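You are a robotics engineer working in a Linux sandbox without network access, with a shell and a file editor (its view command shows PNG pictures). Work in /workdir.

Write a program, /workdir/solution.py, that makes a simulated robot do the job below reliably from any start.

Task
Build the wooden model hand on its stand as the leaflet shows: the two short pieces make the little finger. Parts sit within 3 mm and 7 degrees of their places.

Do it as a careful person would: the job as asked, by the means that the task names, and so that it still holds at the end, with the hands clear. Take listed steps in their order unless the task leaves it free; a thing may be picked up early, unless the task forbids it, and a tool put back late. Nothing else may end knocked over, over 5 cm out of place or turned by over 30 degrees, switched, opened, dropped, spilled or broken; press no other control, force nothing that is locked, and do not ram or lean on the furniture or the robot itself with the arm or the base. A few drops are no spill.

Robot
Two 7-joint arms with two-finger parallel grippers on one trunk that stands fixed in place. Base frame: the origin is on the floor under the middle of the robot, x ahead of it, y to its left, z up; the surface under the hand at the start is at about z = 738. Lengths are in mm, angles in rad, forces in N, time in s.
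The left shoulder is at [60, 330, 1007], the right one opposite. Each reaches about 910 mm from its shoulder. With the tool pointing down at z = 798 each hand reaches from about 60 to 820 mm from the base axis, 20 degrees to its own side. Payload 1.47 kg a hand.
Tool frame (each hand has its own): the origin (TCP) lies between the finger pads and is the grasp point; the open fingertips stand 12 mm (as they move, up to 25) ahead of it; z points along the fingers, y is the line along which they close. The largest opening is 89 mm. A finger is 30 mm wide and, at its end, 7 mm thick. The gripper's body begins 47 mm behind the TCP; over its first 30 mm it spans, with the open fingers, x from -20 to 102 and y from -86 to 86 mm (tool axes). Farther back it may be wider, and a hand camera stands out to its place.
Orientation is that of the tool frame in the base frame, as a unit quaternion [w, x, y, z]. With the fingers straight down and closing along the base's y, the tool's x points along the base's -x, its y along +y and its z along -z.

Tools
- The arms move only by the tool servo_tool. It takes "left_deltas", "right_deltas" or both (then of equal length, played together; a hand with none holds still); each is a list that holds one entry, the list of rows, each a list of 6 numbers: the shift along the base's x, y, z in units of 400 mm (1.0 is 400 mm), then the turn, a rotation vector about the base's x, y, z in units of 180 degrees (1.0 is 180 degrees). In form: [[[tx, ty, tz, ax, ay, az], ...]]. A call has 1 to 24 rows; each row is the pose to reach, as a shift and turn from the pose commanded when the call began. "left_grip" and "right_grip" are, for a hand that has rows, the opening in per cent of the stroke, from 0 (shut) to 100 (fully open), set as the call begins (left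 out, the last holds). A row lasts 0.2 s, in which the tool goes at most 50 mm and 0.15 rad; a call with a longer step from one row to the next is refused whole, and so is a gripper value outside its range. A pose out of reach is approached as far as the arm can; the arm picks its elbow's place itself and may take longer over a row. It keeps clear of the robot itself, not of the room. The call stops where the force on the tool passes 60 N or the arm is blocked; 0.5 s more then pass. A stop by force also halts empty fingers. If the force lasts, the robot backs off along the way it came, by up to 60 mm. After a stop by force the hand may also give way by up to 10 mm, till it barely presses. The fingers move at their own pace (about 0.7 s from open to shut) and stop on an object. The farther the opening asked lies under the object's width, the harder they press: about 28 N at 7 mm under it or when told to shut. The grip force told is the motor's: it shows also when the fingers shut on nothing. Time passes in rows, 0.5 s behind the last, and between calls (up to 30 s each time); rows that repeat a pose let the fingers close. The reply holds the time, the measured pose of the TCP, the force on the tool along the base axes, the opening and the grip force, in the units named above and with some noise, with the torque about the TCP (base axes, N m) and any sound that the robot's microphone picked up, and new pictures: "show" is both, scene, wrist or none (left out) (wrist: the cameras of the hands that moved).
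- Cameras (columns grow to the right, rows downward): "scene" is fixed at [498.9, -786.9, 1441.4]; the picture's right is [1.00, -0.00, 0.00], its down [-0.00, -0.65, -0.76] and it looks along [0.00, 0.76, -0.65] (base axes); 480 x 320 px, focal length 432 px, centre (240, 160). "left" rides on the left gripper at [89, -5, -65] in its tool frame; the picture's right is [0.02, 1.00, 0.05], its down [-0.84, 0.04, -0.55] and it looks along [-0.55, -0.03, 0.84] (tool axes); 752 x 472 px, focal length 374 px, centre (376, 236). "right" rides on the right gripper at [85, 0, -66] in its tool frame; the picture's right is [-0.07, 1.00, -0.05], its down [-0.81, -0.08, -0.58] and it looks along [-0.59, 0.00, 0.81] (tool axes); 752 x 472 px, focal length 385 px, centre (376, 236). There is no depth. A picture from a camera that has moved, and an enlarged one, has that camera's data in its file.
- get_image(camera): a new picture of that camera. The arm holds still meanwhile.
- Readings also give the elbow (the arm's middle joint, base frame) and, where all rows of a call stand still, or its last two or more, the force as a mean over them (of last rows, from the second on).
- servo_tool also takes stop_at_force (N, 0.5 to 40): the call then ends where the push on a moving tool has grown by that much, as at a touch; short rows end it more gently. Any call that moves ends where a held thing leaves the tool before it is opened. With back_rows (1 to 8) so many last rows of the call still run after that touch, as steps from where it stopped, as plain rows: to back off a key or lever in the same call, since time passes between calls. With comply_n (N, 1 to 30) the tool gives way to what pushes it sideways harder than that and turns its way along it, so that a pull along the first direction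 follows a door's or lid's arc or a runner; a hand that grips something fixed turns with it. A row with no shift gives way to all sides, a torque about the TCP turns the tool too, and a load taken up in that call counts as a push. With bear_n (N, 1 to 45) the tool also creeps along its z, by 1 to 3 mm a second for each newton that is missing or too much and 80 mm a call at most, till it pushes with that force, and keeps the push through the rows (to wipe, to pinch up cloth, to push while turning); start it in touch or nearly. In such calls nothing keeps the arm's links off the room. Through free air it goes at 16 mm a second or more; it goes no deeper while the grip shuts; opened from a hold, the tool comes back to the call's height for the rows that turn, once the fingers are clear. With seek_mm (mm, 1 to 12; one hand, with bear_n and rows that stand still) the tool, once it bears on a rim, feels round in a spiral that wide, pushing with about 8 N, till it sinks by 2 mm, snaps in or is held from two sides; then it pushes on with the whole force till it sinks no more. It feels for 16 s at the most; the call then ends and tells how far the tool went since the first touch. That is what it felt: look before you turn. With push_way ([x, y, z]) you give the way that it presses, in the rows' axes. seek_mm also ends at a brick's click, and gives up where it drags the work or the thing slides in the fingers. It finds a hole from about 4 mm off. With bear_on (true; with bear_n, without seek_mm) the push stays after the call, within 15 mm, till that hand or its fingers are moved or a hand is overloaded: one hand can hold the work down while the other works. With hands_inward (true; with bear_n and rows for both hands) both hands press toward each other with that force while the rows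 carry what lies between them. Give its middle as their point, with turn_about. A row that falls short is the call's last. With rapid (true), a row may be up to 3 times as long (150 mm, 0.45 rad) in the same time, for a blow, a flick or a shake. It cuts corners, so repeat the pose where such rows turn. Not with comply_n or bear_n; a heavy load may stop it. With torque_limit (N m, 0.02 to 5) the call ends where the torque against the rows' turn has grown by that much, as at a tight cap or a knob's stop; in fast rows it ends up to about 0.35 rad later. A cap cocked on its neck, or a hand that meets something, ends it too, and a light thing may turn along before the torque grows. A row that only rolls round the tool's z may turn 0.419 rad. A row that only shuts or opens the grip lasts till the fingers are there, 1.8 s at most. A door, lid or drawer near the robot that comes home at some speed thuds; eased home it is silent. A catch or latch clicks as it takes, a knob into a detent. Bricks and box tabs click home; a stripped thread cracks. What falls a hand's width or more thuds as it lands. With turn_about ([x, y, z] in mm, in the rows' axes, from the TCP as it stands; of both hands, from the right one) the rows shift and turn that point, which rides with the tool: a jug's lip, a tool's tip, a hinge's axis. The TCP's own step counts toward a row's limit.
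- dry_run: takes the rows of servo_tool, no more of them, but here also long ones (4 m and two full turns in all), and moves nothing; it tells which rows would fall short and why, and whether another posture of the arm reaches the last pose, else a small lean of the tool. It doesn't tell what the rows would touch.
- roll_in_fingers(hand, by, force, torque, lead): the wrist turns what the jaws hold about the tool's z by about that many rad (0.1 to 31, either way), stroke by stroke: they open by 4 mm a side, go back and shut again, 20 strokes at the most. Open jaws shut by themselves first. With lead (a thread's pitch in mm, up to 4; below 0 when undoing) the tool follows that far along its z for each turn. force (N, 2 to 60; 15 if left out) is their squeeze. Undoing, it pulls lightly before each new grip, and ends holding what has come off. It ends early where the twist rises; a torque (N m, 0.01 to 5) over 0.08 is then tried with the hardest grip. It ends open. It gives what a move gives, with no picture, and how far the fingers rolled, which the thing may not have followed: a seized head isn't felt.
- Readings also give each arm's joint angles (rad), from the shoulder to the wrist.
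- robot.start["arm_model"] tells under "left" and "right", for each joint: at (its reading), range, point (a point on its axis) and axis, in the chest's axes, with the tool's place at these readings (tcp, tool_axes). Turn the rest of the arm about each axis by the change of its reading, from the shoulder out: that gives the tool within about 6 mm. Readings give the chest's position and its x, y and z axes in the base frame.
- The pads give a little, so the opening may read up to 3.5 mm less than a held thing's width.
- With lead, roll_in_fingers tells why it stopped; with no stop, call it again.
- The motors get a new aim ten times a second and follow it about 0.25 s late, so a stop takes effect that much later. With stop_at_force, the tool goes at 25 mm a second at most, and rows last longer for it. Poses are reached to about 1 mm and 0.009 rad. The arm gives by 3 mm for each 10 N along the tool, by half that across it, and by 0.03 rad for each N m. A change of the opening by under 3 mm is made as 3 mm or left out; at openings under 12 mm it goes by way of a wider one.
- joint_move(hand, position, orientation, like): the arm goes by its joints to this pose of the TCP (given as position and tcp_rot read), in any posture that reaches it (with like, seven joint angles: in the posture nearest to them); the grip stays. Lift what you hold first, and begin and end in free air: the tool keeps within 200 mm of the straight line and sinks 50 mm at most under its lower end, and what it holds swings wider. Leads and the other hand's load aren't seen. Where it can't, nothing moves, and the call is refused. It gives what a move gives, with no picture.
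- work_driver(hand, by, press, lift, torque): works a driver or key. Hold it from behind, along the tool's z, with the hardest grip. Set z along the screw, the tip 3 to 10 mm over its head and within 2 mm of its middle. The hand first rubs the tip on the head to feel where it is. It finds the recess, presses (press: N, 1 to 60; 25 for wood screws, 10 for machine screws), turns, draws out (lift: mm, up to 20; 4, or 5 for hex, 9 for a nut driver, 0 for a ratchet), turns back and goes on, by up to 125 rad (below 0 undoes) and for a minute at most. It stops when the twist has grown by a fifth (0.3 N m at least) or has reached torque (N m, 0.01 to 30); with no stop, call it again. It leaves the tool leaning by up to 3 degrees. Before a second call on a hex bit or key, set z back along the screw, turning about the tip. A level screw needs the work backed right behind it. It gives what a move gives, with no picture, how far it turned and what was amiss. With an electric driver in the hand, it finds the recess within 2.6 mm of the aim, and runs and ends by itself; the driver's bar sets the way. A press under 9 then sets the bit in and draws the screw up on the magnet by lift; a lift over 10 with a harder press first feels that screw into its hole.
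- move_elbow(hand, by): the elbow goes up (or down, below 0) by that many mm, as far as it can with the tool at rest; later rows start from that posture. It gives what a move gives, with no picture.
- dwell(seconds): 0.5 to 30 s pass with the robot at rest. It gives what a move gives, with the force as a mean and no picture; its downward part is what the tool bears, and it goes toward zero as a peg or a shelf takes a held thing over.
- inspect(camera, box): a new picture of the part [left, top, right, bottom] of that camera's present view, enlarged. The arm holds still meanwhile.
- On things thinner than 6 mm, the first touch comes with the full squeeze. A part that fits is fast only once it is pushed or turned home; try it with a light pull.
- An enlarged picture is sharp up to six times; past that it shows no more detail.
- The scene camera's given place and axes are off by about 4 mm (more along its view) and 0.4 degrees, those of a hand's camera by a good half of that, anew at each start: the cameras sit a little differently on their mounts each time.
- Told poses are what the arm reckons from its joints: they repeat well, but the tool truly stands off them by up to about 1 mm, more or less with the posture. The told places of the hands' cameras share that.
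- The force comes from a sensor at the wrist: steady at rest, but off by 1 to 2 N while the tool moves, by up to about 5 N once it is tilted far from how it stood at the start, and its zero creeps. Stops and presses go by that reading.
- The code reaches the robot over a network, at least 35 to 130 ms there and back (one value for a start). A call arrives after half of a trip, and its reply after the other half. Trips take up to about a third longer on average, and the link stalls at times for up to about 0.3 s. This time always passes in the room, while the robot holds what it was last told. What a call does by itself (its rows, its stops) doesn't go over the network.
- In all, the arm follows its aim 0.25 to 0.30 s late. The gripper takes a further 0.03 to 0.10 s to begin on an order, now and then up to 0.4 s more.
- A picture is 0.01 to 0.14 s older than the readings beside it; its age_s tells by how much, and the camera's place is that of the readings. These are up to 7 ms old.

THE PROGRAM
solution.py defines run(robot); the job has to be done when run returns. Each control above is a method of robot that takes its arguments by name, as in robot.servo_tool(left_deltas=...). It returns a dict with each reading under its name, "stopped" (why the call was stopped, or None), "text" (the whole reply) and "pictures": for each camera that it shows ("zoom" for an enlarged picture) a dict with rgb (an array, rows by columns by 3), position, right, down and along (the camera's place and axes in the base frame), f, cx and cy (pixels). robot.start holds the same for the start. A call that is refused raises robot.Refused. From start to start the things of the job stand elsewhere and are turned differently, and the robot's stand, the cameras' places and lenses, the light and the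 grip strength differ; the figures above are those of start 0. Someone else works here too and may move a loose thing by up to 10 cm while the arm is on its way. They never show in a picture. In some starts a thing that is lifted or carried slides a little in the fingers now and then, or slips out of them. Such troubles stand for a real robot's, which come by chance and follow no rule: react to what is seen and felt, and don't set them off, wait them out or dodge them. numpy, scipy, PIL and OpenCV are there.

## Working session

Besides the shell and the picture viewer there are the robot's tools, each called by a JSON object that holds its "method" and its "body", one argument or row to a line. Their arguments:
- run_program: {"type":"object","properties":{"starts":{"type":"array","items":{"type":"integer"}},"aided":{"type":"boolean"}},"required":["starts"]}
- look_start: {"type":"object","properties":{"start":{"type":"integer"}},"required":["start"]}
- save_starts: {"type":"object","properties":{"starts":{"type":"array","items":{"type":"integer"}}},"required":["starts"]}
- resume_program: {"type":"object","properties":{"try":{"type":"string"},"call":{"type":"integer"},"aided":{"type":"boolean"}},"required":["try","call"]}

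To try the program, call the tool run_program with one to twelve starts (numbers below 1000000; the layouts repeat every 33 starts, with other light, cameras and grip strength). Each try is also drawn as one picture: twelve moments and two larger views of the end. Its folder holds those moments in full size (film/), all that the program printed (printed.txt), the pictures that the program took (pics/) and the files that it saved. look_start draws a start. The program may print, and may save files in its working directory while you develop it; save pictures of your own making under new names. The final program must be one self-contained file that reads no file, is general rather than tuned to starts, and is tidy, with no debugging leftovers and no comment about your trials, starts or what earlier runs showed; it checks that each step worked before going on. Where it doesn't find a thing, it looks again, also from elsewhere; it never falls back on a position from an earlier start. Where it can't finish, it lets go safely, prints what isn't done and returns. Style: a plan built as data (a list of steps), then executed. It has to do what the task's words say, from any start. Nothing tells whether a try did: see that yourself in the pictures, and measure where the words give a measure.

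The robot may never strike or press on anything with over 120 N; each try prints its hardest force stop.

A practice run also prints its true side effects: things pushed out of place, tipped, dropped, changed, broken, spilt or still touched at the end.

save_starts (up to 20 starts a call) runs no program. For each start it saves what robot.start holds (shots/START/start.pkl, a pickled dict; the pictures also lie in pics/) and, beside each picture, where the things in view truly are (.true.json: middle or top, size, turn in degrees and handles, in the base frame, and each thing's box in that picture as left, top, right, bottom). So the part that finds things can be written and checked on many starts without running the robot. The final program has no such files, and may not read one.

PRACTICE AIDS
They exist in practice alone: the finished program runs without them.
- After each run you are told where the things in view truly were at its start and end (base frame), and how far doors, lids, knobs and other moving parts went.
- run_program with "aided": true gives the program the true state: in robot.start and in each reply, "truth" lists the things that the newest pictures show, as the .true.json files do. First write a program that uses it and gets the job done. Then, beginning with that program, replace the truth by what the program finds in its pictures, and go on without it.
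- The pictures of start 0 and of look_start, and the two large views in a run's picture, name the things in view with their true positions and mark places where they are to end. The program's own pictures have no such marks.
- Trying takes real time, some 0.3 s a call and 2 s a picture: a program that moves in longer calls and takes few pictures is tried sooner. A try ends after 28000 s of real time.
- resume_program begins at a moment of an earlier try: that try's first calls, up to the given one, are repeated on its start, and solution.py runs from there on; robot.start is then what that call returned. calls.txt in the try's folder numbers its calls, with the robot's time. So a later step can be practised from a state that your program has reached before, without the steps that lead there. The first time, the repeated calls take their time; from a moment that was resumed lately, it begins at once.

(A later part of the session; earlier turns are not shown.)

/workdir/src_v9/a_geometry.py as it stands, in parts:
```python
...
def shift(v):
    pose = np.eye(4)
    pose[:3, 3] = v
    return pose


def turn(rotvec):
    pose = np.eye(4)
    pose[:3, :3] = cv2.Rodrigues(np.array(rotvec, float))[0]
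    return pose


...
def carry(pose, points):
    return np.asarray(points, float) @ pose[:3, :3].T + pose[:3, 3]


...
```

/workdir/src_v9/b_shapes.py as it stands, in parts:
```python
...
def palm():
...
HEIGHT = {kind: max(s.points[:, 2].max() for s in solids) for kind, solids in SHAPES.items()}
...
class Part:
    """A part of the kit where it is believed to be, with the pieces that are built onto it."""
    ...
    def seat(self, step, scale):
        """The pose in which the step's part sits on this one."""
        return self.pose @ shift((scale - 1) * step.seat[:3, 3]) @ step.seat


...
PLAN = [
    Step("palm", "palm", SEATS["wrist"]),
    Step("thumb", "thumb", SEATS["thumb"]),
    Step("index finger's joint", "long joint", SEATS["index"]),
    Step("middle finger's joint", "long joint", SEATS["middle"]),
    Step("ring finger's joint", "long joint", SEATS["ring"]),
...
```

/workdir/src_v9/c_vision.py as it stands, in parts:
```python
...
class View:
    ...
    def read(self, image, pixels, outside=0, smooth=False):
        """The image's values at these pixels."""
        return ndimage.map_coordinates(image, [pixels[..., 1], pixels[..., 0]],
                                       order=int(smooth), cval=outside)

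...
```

{"method": "run_program", "body": {
  "starts": [511,512,513,514,515,516,517,518,519,520,521]
}}

```text
start 511: the program ran to its end; ended at 605 s after 389 calls; force stops 0; side effects: none; picture: runs/038_start511/film.png
truly, at the start (base frame, mm): wrist stand middle [710.0, 64.0, 775.0], turned 67.0 degrees; wooden palm middle [862.0, -56.0, 790.0], turned 37.0 degrees; long finger joint middle [481.0, 149.0, 779.0], turned -98.0 degrees; long fingertip middle [498.0, -31.0, 769.0], turned -5.0 degrees; long finger joint middle [580.0, 118.0, 768.0], turned 6.0 degrees; long fingertip middle [445.0, 42.0, 769.0], turned -164.0 degrees; long finger joint middle [656.0, 226.0, 768.0], turned 98.0 degrees; long fingertip middle [568.0, -84.0, 769.0], turned 126.0 degrees; short finger joint middle [616.0, 93.0, 762.0], turned 76.0 degrees; short fingertip middle [462.0, 233.0, 762.0], turned 174.0 degrees; thick thumb middle [661.0, -50.0, 772.0], turned 48.0 degrees; peg board middle [524.0, 171.0, 754.0], turned -23.0 degrees; leaflet middle [767.0, 339.0, 871.0], turned -31.0 degrees
truly, at the end (base frame, mm): wrist stand middle [711.0, 64.0, 775.0], turned 68.0 degrees; wooden palm middle [708.0, 58.0, 834.0], turned 68.0 degrees; long finger joint middle [700.0, 36.0, 886.0], turned -89.0 degrees; long fingertip middle [708.0, 55.0, 925.0], turned 2.0 degrees; long finger joint middle [707.0, 55.0, 890.0], turned 58.0 degrees; long fingertip middle [715.0, 74.0, 921.0], turned 99.0 degrees; long finger joint middle [715.0, 74.0, 887.0], turned 16.0 degrees; long fingertip middle [700.0, 36.0, 920.0], turned 135.0 degrees; short finger joint middle [723.0, 93.0, 875.0], turned -81.0 degrees; short fingertip middle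 [723.0, 93.0, 897.0], turned 137.0 degrees; thick thumb middle [687.0, 5.0, 845.0], turned 71.0 degrees; door lever middle [440.0, 773.0, 1026.0], turned to -0.0 degrees (shut 0.0, open 40.0); light switch rocker middle [774.0, 529.0, 1198.0], turned to 7.0 degrees (shut -7.0, open 7.0); leaflet middle [767.0, 339.0, 871.0], turned -31.0 degrees
truly, parts that move: door lever turns from 0 (shut) to 40 (open) degrees: -0 at the start, -0 to -0 on the way, -0 at the end; light switch rocker turns from -7 (shut) to 7 (open) degrees: 7 at the start, 7 to 7 on the way, 7 at the end
The hand is built.

start 512: the program ran to its end; ended at 590 s after 384 calls; force stops 0; side effects: none; picture: runs/038_start512/film.png
truly, at the start (base frame, mm): wrist stand middle [602.0, -4.0, 771.0], turned -58.0 degrees; wooden palm middle [678.0, -247.0, 787.0], turned 40.0 degrees; long finger joint middle [679.0, 197.0, 763.0], turned -70.0 degrees; long fingertip middle [708.0, -154.0, 764.0], turned 154.0 degrees; long finger joint middle [501.0, 13.0, 763.0], turned -102.0 degrees; long fingertip middle [755.0, 143.0, 764.0], turned -55.0 degrees; long finger joint middle [753.0, 107.0, 763.0], turned 168.0 degrees; long fingertip middle [545.0, 204.0, 764.0], turned -28.0 degrees; short finger joint middle [506.0, -196.0, 757.0], turned -137.0 degrees; short fingertip middle [456.0, 52.0, 758.0], turned -126.0 degrees; thick thumb middle [572.0, -160.0, 768.0], turned 57.0 degrees; grooved post middle [564.0, -298.0, 822.0], turned -145.0 degrees; grooved post middle [600.0, -349.0, 822.0], turned -145.0 degrees; peep sight middle [515.0, -378.0, 763.0], turned -21.0 degrees; post holder middle [600.0, -349.0, 750.0], turned -145.0 degrees; sight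 stem middle [636.0, -400.0, 771.0], turned -145.0 degrees
truly, at the end (base frame, mm): wrist stand middle [602.0, -4.0, 771.0], turned -58.0 degrees; wooden palm middle [598.0, 2.0, 832.0], turned -58.0 degrees; long finger joint middle [597.0, 5.0, 890.0], turned -142.0 degrees; long fingertip middle [608.0, -13.0, 922.0], turned 80.0 degrees; long finger joint middle [585.0, 23.0, 885.0], turned -115.0 degrees; long fingertip middle [585.0, 23.0, 921.0], turned -83.0 degrees; long finger joint middle [608.0, -13.0, 886.0], turned 170.0 degrees; long fingertip middle [597.0, 5.0, 926.0], turned -71.0 degrees; short finger joint middle [619.0, -32.0, 875.0], turned 150.0 degrees; short fingertip middle [619.0, -32.0, 898.0], turned 133.0 degrees; thick thumb middle [567.0, 52.0, 843.0], turned 70.0 degrees; grooved post middle [564.0, -298.0, 822.0], turned -145.0 degrees; grooved post middle [600.0, -349.0, 822.0], turned -145.0 degrees; peep sight middle [515.0, -378.0, 763.0], turned -21.0 degrees; sight stem middle [636.0, -400.0, 771.0], turned -145.0 degrees; post holder middle [600.0, -349.0, 750.0], turned -145.0 degrees
truly, parts that move: light switch rocker turns from -7 (shut) to 7 (open) degrees: 7 at the start, 7 to 7 on the way, 7 at the end
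The hand is built.

start 513: the program ran to its end; ended at 583 s after 383 calls; force stops 0; side effects: none; picture: runs/038_start513/film.png
truly, at the start (base frame, mm): wrist stand middle [516.0, -198.0, 765.0], turned -163.0 degrees; wooden palm middle [651.0, -295.0, 780.0], turned 174.0 degrees; long finger joint middle [325.0, -12.0, 757.0], turned -136.0 degrees; long fingertip middle [552.0, 217.0, 758.0], turned 87.0 degrees; long finger joint middle [387.0, -125.0, 757.0], turned -75.0 degrees; long fingertip middle [365.0, -83.0, 758.0], turned -46.0 degrees; long finger joint middle [316.0, 91.0, 757.0], turned -65.0 degrees; long fingertip middle [276.0, 49.0, 758.0], turned -24.0 degrees; short finger joint middle [497.0, -18.0, 752.0], turned -176.0 degrees; short fingertip middle [455.0, -243.0, 752.0], turned 96.0 degrees; thick thumb middle [671.0, -72.0, 762.0], turned 28.0 degrees; grooved post middle [632.0, -371.0, 817.0], turned -101.0 degrees; peg board middle [465.0, 70.0, 744.0], turned -66.0 degrees; grooved post middle [693.0, -382.0, 817.0], turned -101.0 degrees; post holder middle [693.0, -382.0, 745.0], turned -101.0 degrees; peep sight middle [693.0, -450.0, 758.0], turned -71.0 degrees
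truly, at the end (base frame, mm): wrist stand middle [516.0, -198.0, 765.0], turned -163.0 degrees; wooden palm middle [509.0, -200.0, 825.0], turned 17.0 degrees; long finger joint middle [526.0, -194.0, 878.0], turned -172.0 degrees; long fingertip middle [526.0, -194.0, 912.0], turned 60.0 degrees; long finger joint middle [506.0, -200.0, 882.0], turned -88.0 degrees; long fingertip middle [506.0, -200.0, 916.0], turned -75.0 degrees; long finger joint middle [486.0, -207.0, 877.0], turned -109.0 degrees; long fingertip middle [486.0, -207.0, 911.0], turned -62.0 degrees; short finger joint middle [546.0, -188.0, 866.0], turned 172.0 degrees; short fingertip middle [546.0, -188.0, 889.0], turned 2.0 degrees; thick thumb middle [454.0, -217.0, 836.0], turned 30.0 degrees; grooved post middle [632.0, -371.0, 817.0], turned -101.0 degrees; grooved post middle [693.0, -382.0, 817.0], turned -101.0 degrees; door lever middle [660.0, 655.0, 1015.0], turned to -0.0 degrees (shut 0.0, open 40.0); peep sight middle [693.0, -450.0, 758.0], turned -71.0 degrees
truly, parts that move: door lever turns from 0 (shut) to 40 (open) degrees: -0 at the start, -0 to -0 on the way, -0 at the end; light switch rocker turns from -7 (shut) to 7 (open) degrees: 7 at the start, 7 to 7 on the way, 7 at the end
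The hand is built.

start 514: the program ran to its end; ended at 523 s after 371 calls; force stops 0; side effects: none; picture: runs/038_start514/film.png
truly, at the start (base frame, mm): wrist stand middle [710.0, -211.0, 772.0], turned 105.0 degrees; wooden palm middle [861.0, -277.0, 787.0], turned -130.0 degrees; long finger joint middle [643.0, 160.0, 765.0], turned -50.0 degrees; long fingertip middle [538.0, 116.0, 766.0], turned 137.0 degrees; long finger joint middle [682.0, -2.0, 765.0], turned 137.0 degrees; long fingertip middle [582.0, -196.0, 766.0], turned -114.0 degrees; long finger joint middle [537.0, -210.0, 765.0], turned 130.0 degrees; long fingertip middle [569.0, 128.0, 766.0], turned -167.0 degrees; short finger joint middle [524.0, -264.0, 760.0], turned 138.0 degrees; short fingertip middle [424.0, -175.0, 760.0], turned 97.0 degrees; thick thumb middle [728.0, -21.0, 769.0], turned 158.0 degrees; door lever middle [722.0, 608.0, 1024.0], turned to -0.0 degrees (shut 0.0, open 40.0); door middle [557.0, 845.0, 1002.0], turned to 0.0 degrees (shut 0.0, open 100.0); peg board middle [484.0, -74.0, 752.0], turned -26.0 degrees
truly, at the end (base frame, mm): wrist stand middle [710.0, -211.0, 772.0], turned 105.0 degrees; wooden palm middle [708.0, -204.0, 830.0], turned -73.0 degrees; long finger joint middle [713.0, -221.0, 881.0], turned -168.0 degrees; long fingertip middle [713.0, -221.0, 915.0], turned 19.0 degrees; long finger joint middle [701.0, -182.0, 880.0], turned 63.0 degrees; long fingertip middle [701.0, -182.0, 914.0], turned -158.0 degrees; long finger joint middle [707.0, -201.0, 885.0], turned 43.0 degrees; long fingertip middle [707.0, -201.0, 918.0], turned 75.0 degrees; short finger joint middle [719.0, -240.0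, 870.0], turned 49.0 degrees; short fingertip middle [719.0, -240.0, 892.0], turned 10.0 degrees; thick thumb middle [692.0, -151.0, 840.0], turned 166.0 degrees; door lever middle [722.0, 608.0, 1024.0], turned to -0.0 degrees (shut 0.0, open 40.0); grooved post middle [749.0, -452.0, 826.0], turned -66.0 degrees
truly, parts that move: door lever turns from 0 (shut) to 40 (open) degrees: -0 at the start, -0 to -0 on the way, -0 at the end; door turns from 0 (shut) to 100 (open) degrees: 0 at the start, 0 to 0 on the way, 0 at the end; light switch rocker turns from -7 (shut) to 7 (open) degrees: 7 at the start, 7 to 7 on the way, 7 at the end
The hand is built.

start 515: the program ran to its end; ended at 550 s after 366 calls; force stops 0; side effects: none; picture: runs/038_start515/film.png
truly, at the start (base frame, mm): wrist stand middle [606.0, 148.0, 760.0], turned -53.0 degrees; wooden palm middle [688.0, 24.0, 776.0], turned -117.0 degrees; long finger joint middle [575.0, -22.0, 753.0], turned -59.0 degrees; long fingertip middle [532.0, 252.0, 754.0], turned -13.0 degrees; long finger joint middle [661.0, 254.0, 753.0], turned -155.0 degrees; long fingertip middle [470.0, 136.0, 754.0], turned 143.0 degrees; long finger joint middle [280.0, 208.0, 753.0], turned -40.0 degrees; long fingertip middle [425.0, 87.0, 754.0], turned -3.0 degrees; short finger joint middle [692.0, 133.0, 747.0], turned -102.0 degrees; short fingertip middle [397.0, 247.0, 759.0], turned -177.0 degrees; thick thumb middle [733.0, 214.0, 757.0], turned 74.0 degrees; peg board middle [416.0, 241.0, 739.0], turned -28.0 degrees; leaflet middle [813.0, 360.0, 858.0], turned -36.0 degrees
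truly, at the end (base frame, mm): wrist stand middle [606.0, 148.0, 760.0], turned -53.0 degrees; wooden palm middle [602.0, 154.0, 821.0], turned -54.0 degrees; long finger joint middle [600.0, 156.0, 879.0], turned -83.0 degrees; long fingertip middle [613.0, 139.0, 910.0], turned -67.0 degrees; long finger joint middle [587.0, 174.0, 874.0], turned 151.0 degrees; long fingertip middle [588.0, 174.0, 909.0], turned 119.0 degrees; long finger joint middle [612.0, 139.0, 875.0], turned 146.0 degrees; long fingertip middle [600.0, 156.0, 914.0], turned -27.0 degrees; short finger joint middle [625.0, 122.0, 863.0], turned -127.0 degrees; short fingertip middle [625.0, 122.0, 886.0], turned 142.0 degrees; thick thumb middle [568.0, 201.0, 832.0], turned 59.0 degrees; light switch rocker middle [689.0, 640.0, 1183.0], turned to 7.0 degrees (shut -7.0, open 7.0); peg board middle [416.0, 241.0, 739.0], turned -28.0 degrees; door lever middle [355.0, 883.0, 1011.0], turned to -0.0 degrees (shut 0.0, open 40.0)
truly, parts that move: door lever turns from 0 (shut) to 40 (open) degrees: -0 at the start, -0 to -0 on the way, -0 at the end; light switch rocker turns from -7 (shut) to 7 (open) degrees: 7 at the start, 7 to 7 on the way, 7 at the end
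The hand is built.

start 516: the program ran to its end; ended at 524 s after 358 calls; force stops 0; side effects: none; picture: runs/038_start516/film.png
truly, at the start (base frame, mm): wrist stand middle [653.0, 139.0, 767.0], turned 156.0 degrees; wooden palm middle [514.0, 8.0, 783.0], turned -2.0 degrees; long finger joint middle [359.0, 42.0, 771.0], turned -152.0 degrees; long fingertip middle [386.0, 36.0, 772.0], turned 148.0 degrees; long finger joint middle [629.0, 29.0, 760.0], turned 127.0 degrees; long fingertip middle [554.0, 242.0, 761.0], turned -3.0 degrees; long finger joint middle [418.0, 41.0, 760.0], turned -21.0 degrees; long fingertip middle [414.0, 363.0, 761.0], turned 111.0 degrees; short finger joint middle [278.0, 119.0, 754.0], turned -129.0 degrees; short fingertip middle [388.0, 327.0, 755.0], turned 32.0 degrees; thick thumb middle [595.0, 219.0, 764.0], turned -81.0 degrees; leaflet middle [697.0, 341.0, 878.0], turned -33.0 degrees; peg board middle [399.0, 128.0, 747.0], turned -35.0 degrees
truly, at the end (base frame, mm): wrist stand middle [653.0, 139.0, 767.0], turned 156.0 degrees; wooden palm middle [646.0, 142.0, 826.0], turned -24.0 degrees; long finger joint middle [663.0, 135.0, 878.0], turned -160.0 degrees; long fingertip middle [624.0, 151.0, 912.0], turned 170.0 degrees; long finger joint middle [624.0, 151.0, 877.0], turned 134.0 degrees; long fingertip middle [663.0, 135.0, 912.0], turned -11.0 degrees; long finger joint middle [644.0, 143.0, 882.0], turned -14.0 degrees; long fingertip middle [644.0, 143.0, 916.0], turned 102.0 degrees; short finger joint middle [681.0, 126.0, 867.0], turned 72.0 degrees; short fingertip middle [681.0, 126.0, 889.0], turned 9.0 degrees; thick thumb middle [595.0, 164.0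, 837.0], turned -111.0 degrees; light switch rocker middle [701.0, 556.0, 1190.0], turned to 7.0 degrees (shut -7.0, open 7.0); leaflet middle [697.0, 341.0, 878.0], turned -33.0 degrees; peg board middle [399.0, 128.0, 747.0], turned -35.0 degrees
truly, parts that move: door lever turns from 0 (shut) to 40 (open) degrees: -0 at the start, -0 to -0 on the way, -0 at the end; light switch rocker turns from -7 (shut) to 7 (open) degrees: 7 at the start, 7 to 7 on the way, 7 at the end
The hand is built.

start 517: the program ran to its end; ended at 601 s after 390 calls; force stops 0; side effects: none; picture: runs/038_start517/film.png
truly, at the start (base frame, mm): wrist stand middle [650.0, 63.0, 776.0], turned -8.0 degrees; wooden palm middle [783.0, -6.0, 794.0], turned 106.0 degrees; long finger joint middle [468.0, -23.0, 768.0], turned -123.0 degrees; long fingertip middle [531.0, -38.0, 769.0], turned 70.0 degrees; long finger joint middle [509.0, 62.0, 768.0], turned 51.0 degrees; long fingertip middle [600.0, -99.0, 769.0], turned -128.0 degrees; long finger joint middle [407.0, -3.0, 768.0], turned -65.0 degrees; long fingertip middle [680.0, -64.0, 769.0], turned 135.0 degrees; short finger joint middle [653.0, -115.0, 762.0], turned -81.0 degrees; short fingertip middle [387.0, 91.0, 762.0], turned -44.0 degrees; thick thumb middle [539.0, -108.0, 773.0], turned 59.0 degrees; peg board middle [497.0, 205.0, 753.0], turned -50.0 degrees; peep sight middle [764.0, -301.0, 767.0], turned -6.0 degrees
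truly, at the end (base frame, mm): wrist stand middle [650.0, 63.0, 776.0], turned -8.0 degrees; wooden palm middle [658.0, 62.0, 842.0], turned 172.0 degrees; long finger joint middle [638.0, 65.0, 901.0], turned -86.0 degrees; long fingertip middle [661.0, 61.0, 943.0], turned 106.0 degrees; long finger joint middle [684.0, 58.0, 900.0], turned 72.0 degrees; long fingertip middle [638.0, 65.0, 939.0], turned -90.0 degrees; long finger joint middle [661.0, 62.0, 905.0], turned -24.0 degrees; long fingertip middle [684.0, 58.0, 938.0], turned 141.0 degrees; short finger joint middle [616.0, 68.0, 888.0], turned -105.0 degrees; short fingertip middle [615.0, 68.0, 913.0], turned -23.0 degrees; thick thumb middle [720.0, 53.0, 854.0], turned 56.0 degrees; door lever middle [569.0, 782.0, 1024.0], turned to -0.0 degrees (shut 0.0, open 40.0); peg board middle [497.0, 205.0, 753.0], turned -50.0 degrees
truly, parts that move: door lever turns from 0 (shut) to 40 (open) degrees: -0 at the start, -0 to -0 on the way, -0 at the end
The hand is built.

start 518: the program ran to its end; ended at 556 s after 388 calls; force stops 0; side effects: none; picture: runs/038_start518/film.png
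truly, at the start (base frame, mm): wrist stand middle [666.0, -207.0, 770.0], turned -170.0 degrees; wooden palm middle [817.0, -24.0, 787.0], turned 126.0 degrees; long finger joint middle [320.0, 114.0, 762.0], turned 88.0 degrees; long fingertip middle [514.0, 257.0, 763.0], turned 106.0 degrees; long finger joint middle [671.0, 81.0, 762.0], turned 101.0 degrees; long fingertip middle [414.0, 40.0, 775.0], turned 128.0 degrees; long fingertip middle [451.0, 149.0, 775.0], turned -166.0 degrees; short finger joint middle [566.0, -110.0, 756.0], turned -158.0 degrees; short fingertip middle [493.0, -68.0, 756.0], turned -88.0 degrees; thick thumb middle [465.0, -9.0, 767.0], turned -77.0 degrees; peg board middle [451.0, 143.0, 747.0], turned -43.0 degrees; peep sight middle [764.0, -323.0, 760.0], turned -33.0 degrees; grooved post middle [832.0, -248.0, 820.0], turned -41.0 degrees; leaflet middle [776.0, 236.0, 868.0], turned -51.0 degrees
truly, at the end (base frame, mm): wrist stand middle [666.0, -207.0, 770.0], turned -170.0 degrees; wooden palm middle [659.0, -208.0, 834.0], turned 11.0 degrees; long finger joint middle [655.0, -209.0, 895.0], turned -36.0 degrees; long fingertip middle [678.0, -205.0, 928.0], turned 72.0 degrees; long finger joint middle [678.0, -205.0, 891.0], turned 83.0 degrees; long fingertip middle [634.0, -213.0, 927.0], turned 83.0 degrees; long finger joint middle [633.0, -213.0, 890.0], turned -61.0 degrees; long fingertip middle [656.0, -209.0, 932.0], turned 153.0 degrees; short finger joint middle [699.0, -200.0, 878.0], turned -177.0 degrees; short fingertip middle [699.0, -200.0, 902.0], turned -107.0 degrees; thick thumb middle [599.0, -220.0, 845.0], turned -81.0 degrees
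truly, parts that move: door lever turns from 0 (shut) to 40 (open) degrees: -0 at the start, -0 to -0 on the way, -0 at the end
The hand is built.

start 519: the program ran to its end; ended at 454 s after 341 calls; force stops 0; side effects: none; picture: runs/038_start519/film.png
truly, at the start (base frame, mm): wrist stand middle [620.0, 200.0, 776.0], turned 151.0 degrees; wooden palm middle [818.0, 147.0, 792.0], turned 150.0 degrees; long finger joint middle [543.0, 80.0, 769.0], turned -81.0 degrees; long fingertip middle [451.0, 318.0, 769.0], turned -119.0 degrees; long finger joint middle [341.0, 213.0, 769.0], turned -33.0 degrees; long fingertip middle [576.0, 274.0, 769.0], turned 169.0 degrees; long finger joint middle [393.0, 234.0, 769.0], turned -134.0 degrees; long fingertip middle [453.0, 364.0, 769.0], turned 74.0 degrees; short finger joint middle [483.0, 121.0, 763.0], turned 98.0 degrees; short fingertip middle [739.0, 69.0, 763.0], turned 137.0 degrees; thick thumb middle [649.0, 12.0, 773.0], turned -108.0 degrees; peg board middle [485.0, 249.0, 755.0], turned -31.0 degrees
truly, at the end (base frame, mm): wrist stand middle [620.0, 200.0, 776.0], turned 151.0 degrees; wooden palm middle [627.0, 196.0, 836.0], turned 150.0 degrees; long finger joint middle [648.0, 184.0, 888.0], turned -80.0 degrees; long fingertip middle [630.0, 195.0, 928.0], turned -148.0 degrees; long finger joint middle [611.0, 205.0, 889.0], turned -137.0 degrees; long fingertip middle [612.0, 206.0, 924.0], turned 140.0 degrees; long finger joint middle [630.0, 195.0, 893.0], turned -134.0 degrees; long fingertip middle [648.0, 184.0, 923.0], turned 59.0 degrees; short finger joint middle [594.0, 216.0, 878.0], turned -83.0 degrees; short fingertip middle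 [594.0, 216.0, 900.0], turned 123.0 degrees; thick thumb middle [677.0, 168.0, 847.0], turned -99.0 degrees; light switch rocker middle [735.0, 626.0, 1199.0], turned to 7.0 degrees (shut -7.0, open 7.0); peg board middle [485.0, 249.0, 755.0], turned -31.0 degrees; door lever middle [401.0, 870.0, 1026.0], turned to -0.0 degrees (shut 0.0, open 40.0); leaflet middle [774.0, 365.0, 879.0], turned -30.0 degrees
truly, parts that move: light switch rocker turns from -7 (shut) to 7 (open) degrees: 7 at the start, 7 to 7 on the way, 7 at the end; door lever turns from 0 (shut) to 40 (open) degrees: -0 at the start, -0 to -0 on the way, -0 at the end
The hand is built.

start 520: the program ran to its end; ended at 570 s after 381 calls; force stops 0; side effects: none; picture: runs/038_start520/film.png
truly, at the start (base frame, mm): wrist stand middle [700.0, 2.0, 763.0], turned -120.0 degrees; wooden palm middle [578.0, -174.0, 780.0], turned 121.0 degrees; long finger joint middle [540.0, 4.0, 756.0], turned 6.0 degrees; long fingertip middle [786.0, -90.0, 757.0], turned -149.0 degrees; long finger joint middle [562.0, 208.0, 756.0], turned 21.0 degrees; long fingertip middle [564.0, -87.0, 757.0], turned -35.0 degrees; long finger joint middle [403.0, -11.0, 756.0], turned 131.0 degrees; long fingertip middle [458.0, -52.0, 757.0], turned -69.0 degrees; short finger joint middle [609.0, 229.0, 750.0], turned -25.0 degrees; short fingertip middle [578.0, -13.0, 751.0], turned 85.0 degrees; thick thumb middle [674.0, -167.0, 760.0], turned 114.0 degrees; peg board middle [544.0, 92.0, 742.0], turned -56.0 degrees; grooved post middle [785.0, -375.0, 815.0], turned -50.0 degrees; grooved post middle [832.0, -335.0, 815.0], turned -50.0 degrees; peep sight middle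 [711.0, -450.0, 755.0], turned -67.0 degrees; post holder middle [832.0, -335.0, 743.0], turned -50.0 degrees
truly, at the end (base frame, mm): wrist stand middle [700.0, 2.0, 763.0], turned -120.0 degrees; wooden palm middle [704.0, 8.0, 825.0], turned -122.0 degrees; long finger joint middle [694.0, -7.0, 880.0], turned -11.0 degrees; long fingertip middle [694.0, -7.0, 915.0], turned -106.0 degrees; long finger joint middle [717.0, 30.0, 879.0], turned -72.0 degrees; long fingertip middle [706.0, 11.0, 919.0], turned 8.0 degrees; long finger joint middle [705.0, 11.0, 884.0], turned 115.0 degrees; long fingertip middle [717.0, 30.0, 914.0], turned -85.0 degrees; short finger joint middle [683.0, -25.0, 868.0], turned 10.0 degrees; short fingertip middle [683.0, -25.0, 891.0], turned 113.0 degrees; thick thumb middle [734.0, 59.0, 836.0], turned 120.0 degrees; door lever middle [735.0, 688.0, 1013.0], turned to -0.0 degrees (shut 0.0, open 40.0); peep sight middle [711.0, -450.0, 755.0], turned -67.0 degrees; grooved post middle [785.0, -375.0, 815.0], turned -50.0 degrees
truly, parts that move: door lever turns from 0 (shut) to 40 (open) degrees: -0 at the start, -0 to -0 on the way, -0 at the end; light switch rocker turns from -7 (shut) to 7 (open) degrees: 7 at the start, 7 to 7 on the way, 7 at the end
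The hand is built.

start 521: the program ran to its end; ended at 560 s after 372 calls; force stops 0; side effects: none; picture: runs/038_start521/film.png
truly, at the start (base frame, mm): wrist stand middle [700.0, -47.0, 783.0], turned 154.0 degrees; wooden palm middle [719.0, -201.0, 801.0], turned -74.0 degrees; long finger joint middle [593.0, 114.0, 788.0], turned -91.0 degrees; long fingertip middle [519.0, 163.0, 776.0], turned -13.0 degrees; long finger joint middle [710.0, 79.0, 775.0], turned 13.0 degrees; long fingertip middle [517.0, 112.0, 789.0], turned 83.0 degrees; long finger joint middle [523.0, -137.0, 775.0], turned -160.0 degrees; long fingertip middle [510.0, -84.0, 776.0], turned -97.0 degrees; short finger joint middle [767.0, 20.0, 768.0], turned -89.0 degrees; short fingertip middle [435.0, 18.0, 782.0], turned -19.0 degrees; thick thumb middle [657.0, -173.0, 779.0], turned 112.0 degrees; peg board middle [532.0, 58.0, 760.0], turned -59.0 degrees
truly, at the end (base frame, mm): wrist stand middle [700.0, -47.0, 783.0], turned 154.0 degrees; wooden palm middle [707.0, -50.0, 850.0], turned 153.0 degrees; long finger joint middle [710.0, -52.0, 914.0], turned -118.0 degrees; long fingertip middle [710.0, -52.0, 953.0], turned -55.0 degrees; long finger joint middle [732.0, -62.0, 908.0], turned 16.0 degrees; long fingertip middle [732.0, -62.0, 947.0], turned 59.0 degrees; long finger joint middle [689.0, -41.0, 909.0], turned 159.0 degrees; long fingertip middle [689.0, -41.0, 948.0], turned -106.0 degrees; short finger joint middle [669.0, -31.0, 896.0], turned -85.0 degrees; short fingertip middle [669.0, -31.0, 922.0], turned -45.0 degrees; thick thumb middle [764.0, -79.0, 862.0], turned 98.0 degrees; door lever middle [684.0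, 673.0, 1030.0], turned to -0.0 degrees (shut 0.0, open 40.0)
truly, parts that move: door lever turns from 0 (shut) to 40 (open) degrees: -0 at the start, -0 to -0 on the way, -0 at the end
The hand is built.
```

```bash
cd /workdir && grep -n -E "SEATS|^HEIGHT|^MIDDLE|^PEG_LENGTH|def seat" -A1 src/b_shapes.py | head -50; cat > dev/chk.py <<'E'
exec(open('/workdir/dev/lib.py').read())
# stand xyz yaw | palm xyz yaw | LJ LT LJ LT LJ LT SJ ST thumb
D='''511 711 64 775 68 708 58 834 68 700 36 886 708 55 925 707 55 890 715 74 921 715 74 887 700 36 920 723 93 875 723 93 897 687 5 845
512 602 -4 771 -58 598 2 832 -58 597 5 890 608 -13 922 585 23 885 585 23 921 608 -13 886 597 5 926 619 -32 875 619 -32 898 567 52 843
513 516 -198 765 -163 509 -200 825 17 526 -194 878 526 -194 912 506 -200 882 506 -200 916 486 -207 877 486 -207 911 546 -188 866 546 -188 889 454 -217 836
514 710 -211 772 105 708 -204 830 -73 713 -221 881 713 -221 915 701 -182 880 701 -182 914 707 -201 885 707 -201 918 719 -240 870 719 -240 892 692 -151 840
515 606 148 760 -53 602 154 821 -54 600 156 879 613 139 910 587 174 874 588 174 909 612 139 875 600 156 914 625 122 863 625 122 886 568 201 832
516 653 139 767 156 646 142 826 -24 663 135 878 624 151 912 624 151 877 663 135 912 644 143 882 644 143 916 681 126 867 681 126 889 595 164 837
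517 650 63 776 -8 658 62 842 172 638 65 901 661 61 943 684 58 900 638 65 939 661 62 905 684 58 938 616 68 888 615 68 913 720 53 854
518 666 -207 770 -170 659 -208 834 11 655 -209 895 678 -205 928 678 -205 891 634 -213 927 633 -213 890 656 -209 932 699 -200 878 699 -200 902 599 -220 845
519 620 200 776 151 627 196 836 150 648 184 888 630 195 928 611 205 889 612 206 924 630 195 893 648 184 923 594 216 878 594 216 900 677 168 847
520 700 2 763 -120 704 8 825 -122 694 -7 880 694 -7 915 717 30 879 706 11 919 705 11 884 717 30 914 683 -25 868 683 -25 891 734 59 836
521 700 -47 783 154 707 -50 850 153 710 -52 914 710 -52 953 732 -62 908 732 -62 947 689 -41 909 689 -41 948 669 -31 896 669 -31 922 764 -79 862'''
if len(sys.argv)>1: D=open(sys.argv[1]).read().strip()
K=['long joint','long tip']*3+['short joint','short tip','thumb']
for l in D.split('\n'):
    v=np.array(l.split(),float); st,sy,py,P=v[1:4],v[4],v[8],v[9:].reshape(-1,3); best=None
    for s in np.arange(.9,1.1,.002):
        stand=Part('stand',shift(st-s*HEIGHT['stand']/2*Z)@turn(np.radians(py)*Z)); palm=Part('palm',stand.seat(PLAN[0],s))
        e=[min(np.linalg.norm(carry(palm.seat(t,s),s*HEIGHT[t.kind]/2*Z)-p) for p,k in zip(P,K) if k==t.kind) for t in PLAN[1:]]
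        if not best or np.sum(np.square(e))<best[0]: best=(np.sum(np.square(e)),s,e)
    print(int(v[0]),'scale %.3f'%best[1],'palm yaw off %.0f'%((py-sy+90)%180-90),'worst %.1f mm'%max(best[2]),np.round(best[2],1))
E
python3 dev/chk.py
```

```text
19:PEG_LENGTH = 11.5
20-TENON_LENGTH = 16.0
--
44:SEATS = {
45-    "wrist": shift([0, 0, 46.2]),
--
62:    solids = [Solid(loft(body, 3.4), "wood"), turned(root, SEATS["thumb"]), peg(SEATS["thumb"])]
63-    for finger in FINGERS:
64:        solids += [turned(knuckle, SEATS[finger]), peg(SEATS[finger])]
65-    return solids
--
86:HEIGHT = {kind: max(s.points[:, 2].max() for s in solids) for kind, solids in SHAPES.items()}
87-RADIUS = {kind: max(s.points[:, 1].max() for s in solids) for kind, solids in SHAPES.items()}
--
114:MIDDLE = {kind: inside.mean(0) * Z for kind, inside in INSIDE.items()}
115-BOX = {kind: np.array([[skin.min(0), skin.max(0)]]) for kind, skin in SKIN.items()}
--
167:    def seat(self, step, scale):
168-        """The pose in which the step's part sits on this one."""
--
177:    Step("palm", "palm", SEATS["wrist"]),
178:    Step("thumb", "thumb", SEATS["thumb"]),
179:    Step("index finger's joint", "long joint", SEATS["index"]),
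180:    Step("middle finger's joint", "long joint", SEATS["middle"]),
181:    Step("ring finger's joint", "long joint", SEATS["ring"]),
182:    Step("little finger's joint", "short joint", SEATS["little"]),
183:    Step("index finger's tip", "long tip", SEATS["index"] @ SEATS["long joint"]),
184:    Step("middle finger's tip", "long tip", SEATS["middle"] @ SEATS["long joint"]),
185:    Step("ring finger's tip", "long tip", SEATS["ring"] @ SEATS["long joint"]),
186:    Step("little finger's tip", "short tip", SEATS["little"] @ SEATS["short joint"]),
187-]
511 scale 0.944 palm yaw off 0 worst 1.4 mm [1.4 1.2 0.7 0.7 0.8 1.1 1.1 0.4 1.2]
512 scale 0.976 palm yaw off 0 worst 1.8 mm [1.8 0.4 0.7 0.4 1.2 0.3 0.7 0.4 1.1]
513 scale 0.954 palm yaw off 0 worst 1.8 mm [1.8 0.4 1.2 1.  1.  0.5 1.1 1.  1. ]
514 scale 0.924 palm yaw off 2 worst 1.9 mm [1.9 0.2 0.4 0.3 0.4 0.2 0.6 0.3 0.5]
515 scale 0.972 palm yaw off -1 worst 1.2 mm [1.2 0.3 0.8 0.5 0.6 0.9 0.7 0.8 0.8]
516 scale 0.942 palm yaw off 0 worst 1.2 mm [1.2 0.9 0.5 0.6 0.6 1.  0.6 0.8 0.8]
517 scale 1.056 palm yaw off 0 worst 1.3 mm [1.3 0.7 0.8 0.7 0.2 0.6 0.8 0.7 1.1]
518 scale 1.022 palm yaw off 1 worst 1.5 mm [1.5 0.6 0.3 1.  0.9 1.2 1.  1.  1.3]
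519 scale 0.958 palm yaw off -1 worst 2.3 mm [2.3 0.7 0.9 0.3 1.1 0.7 0.9 1.3 1.3]
520 scale 0.986 palm yaw off -2 worst 1.9 mm [1.9 0.8 1.  0.7 0.4 0.6 0.5 0.5 0.4]
521 scale 1.070 palm yaw off -1 worst 1.3 mm [1.3 1.2 0.7 0.9 0.6 1.2 0.7 0.9 0.4]
```

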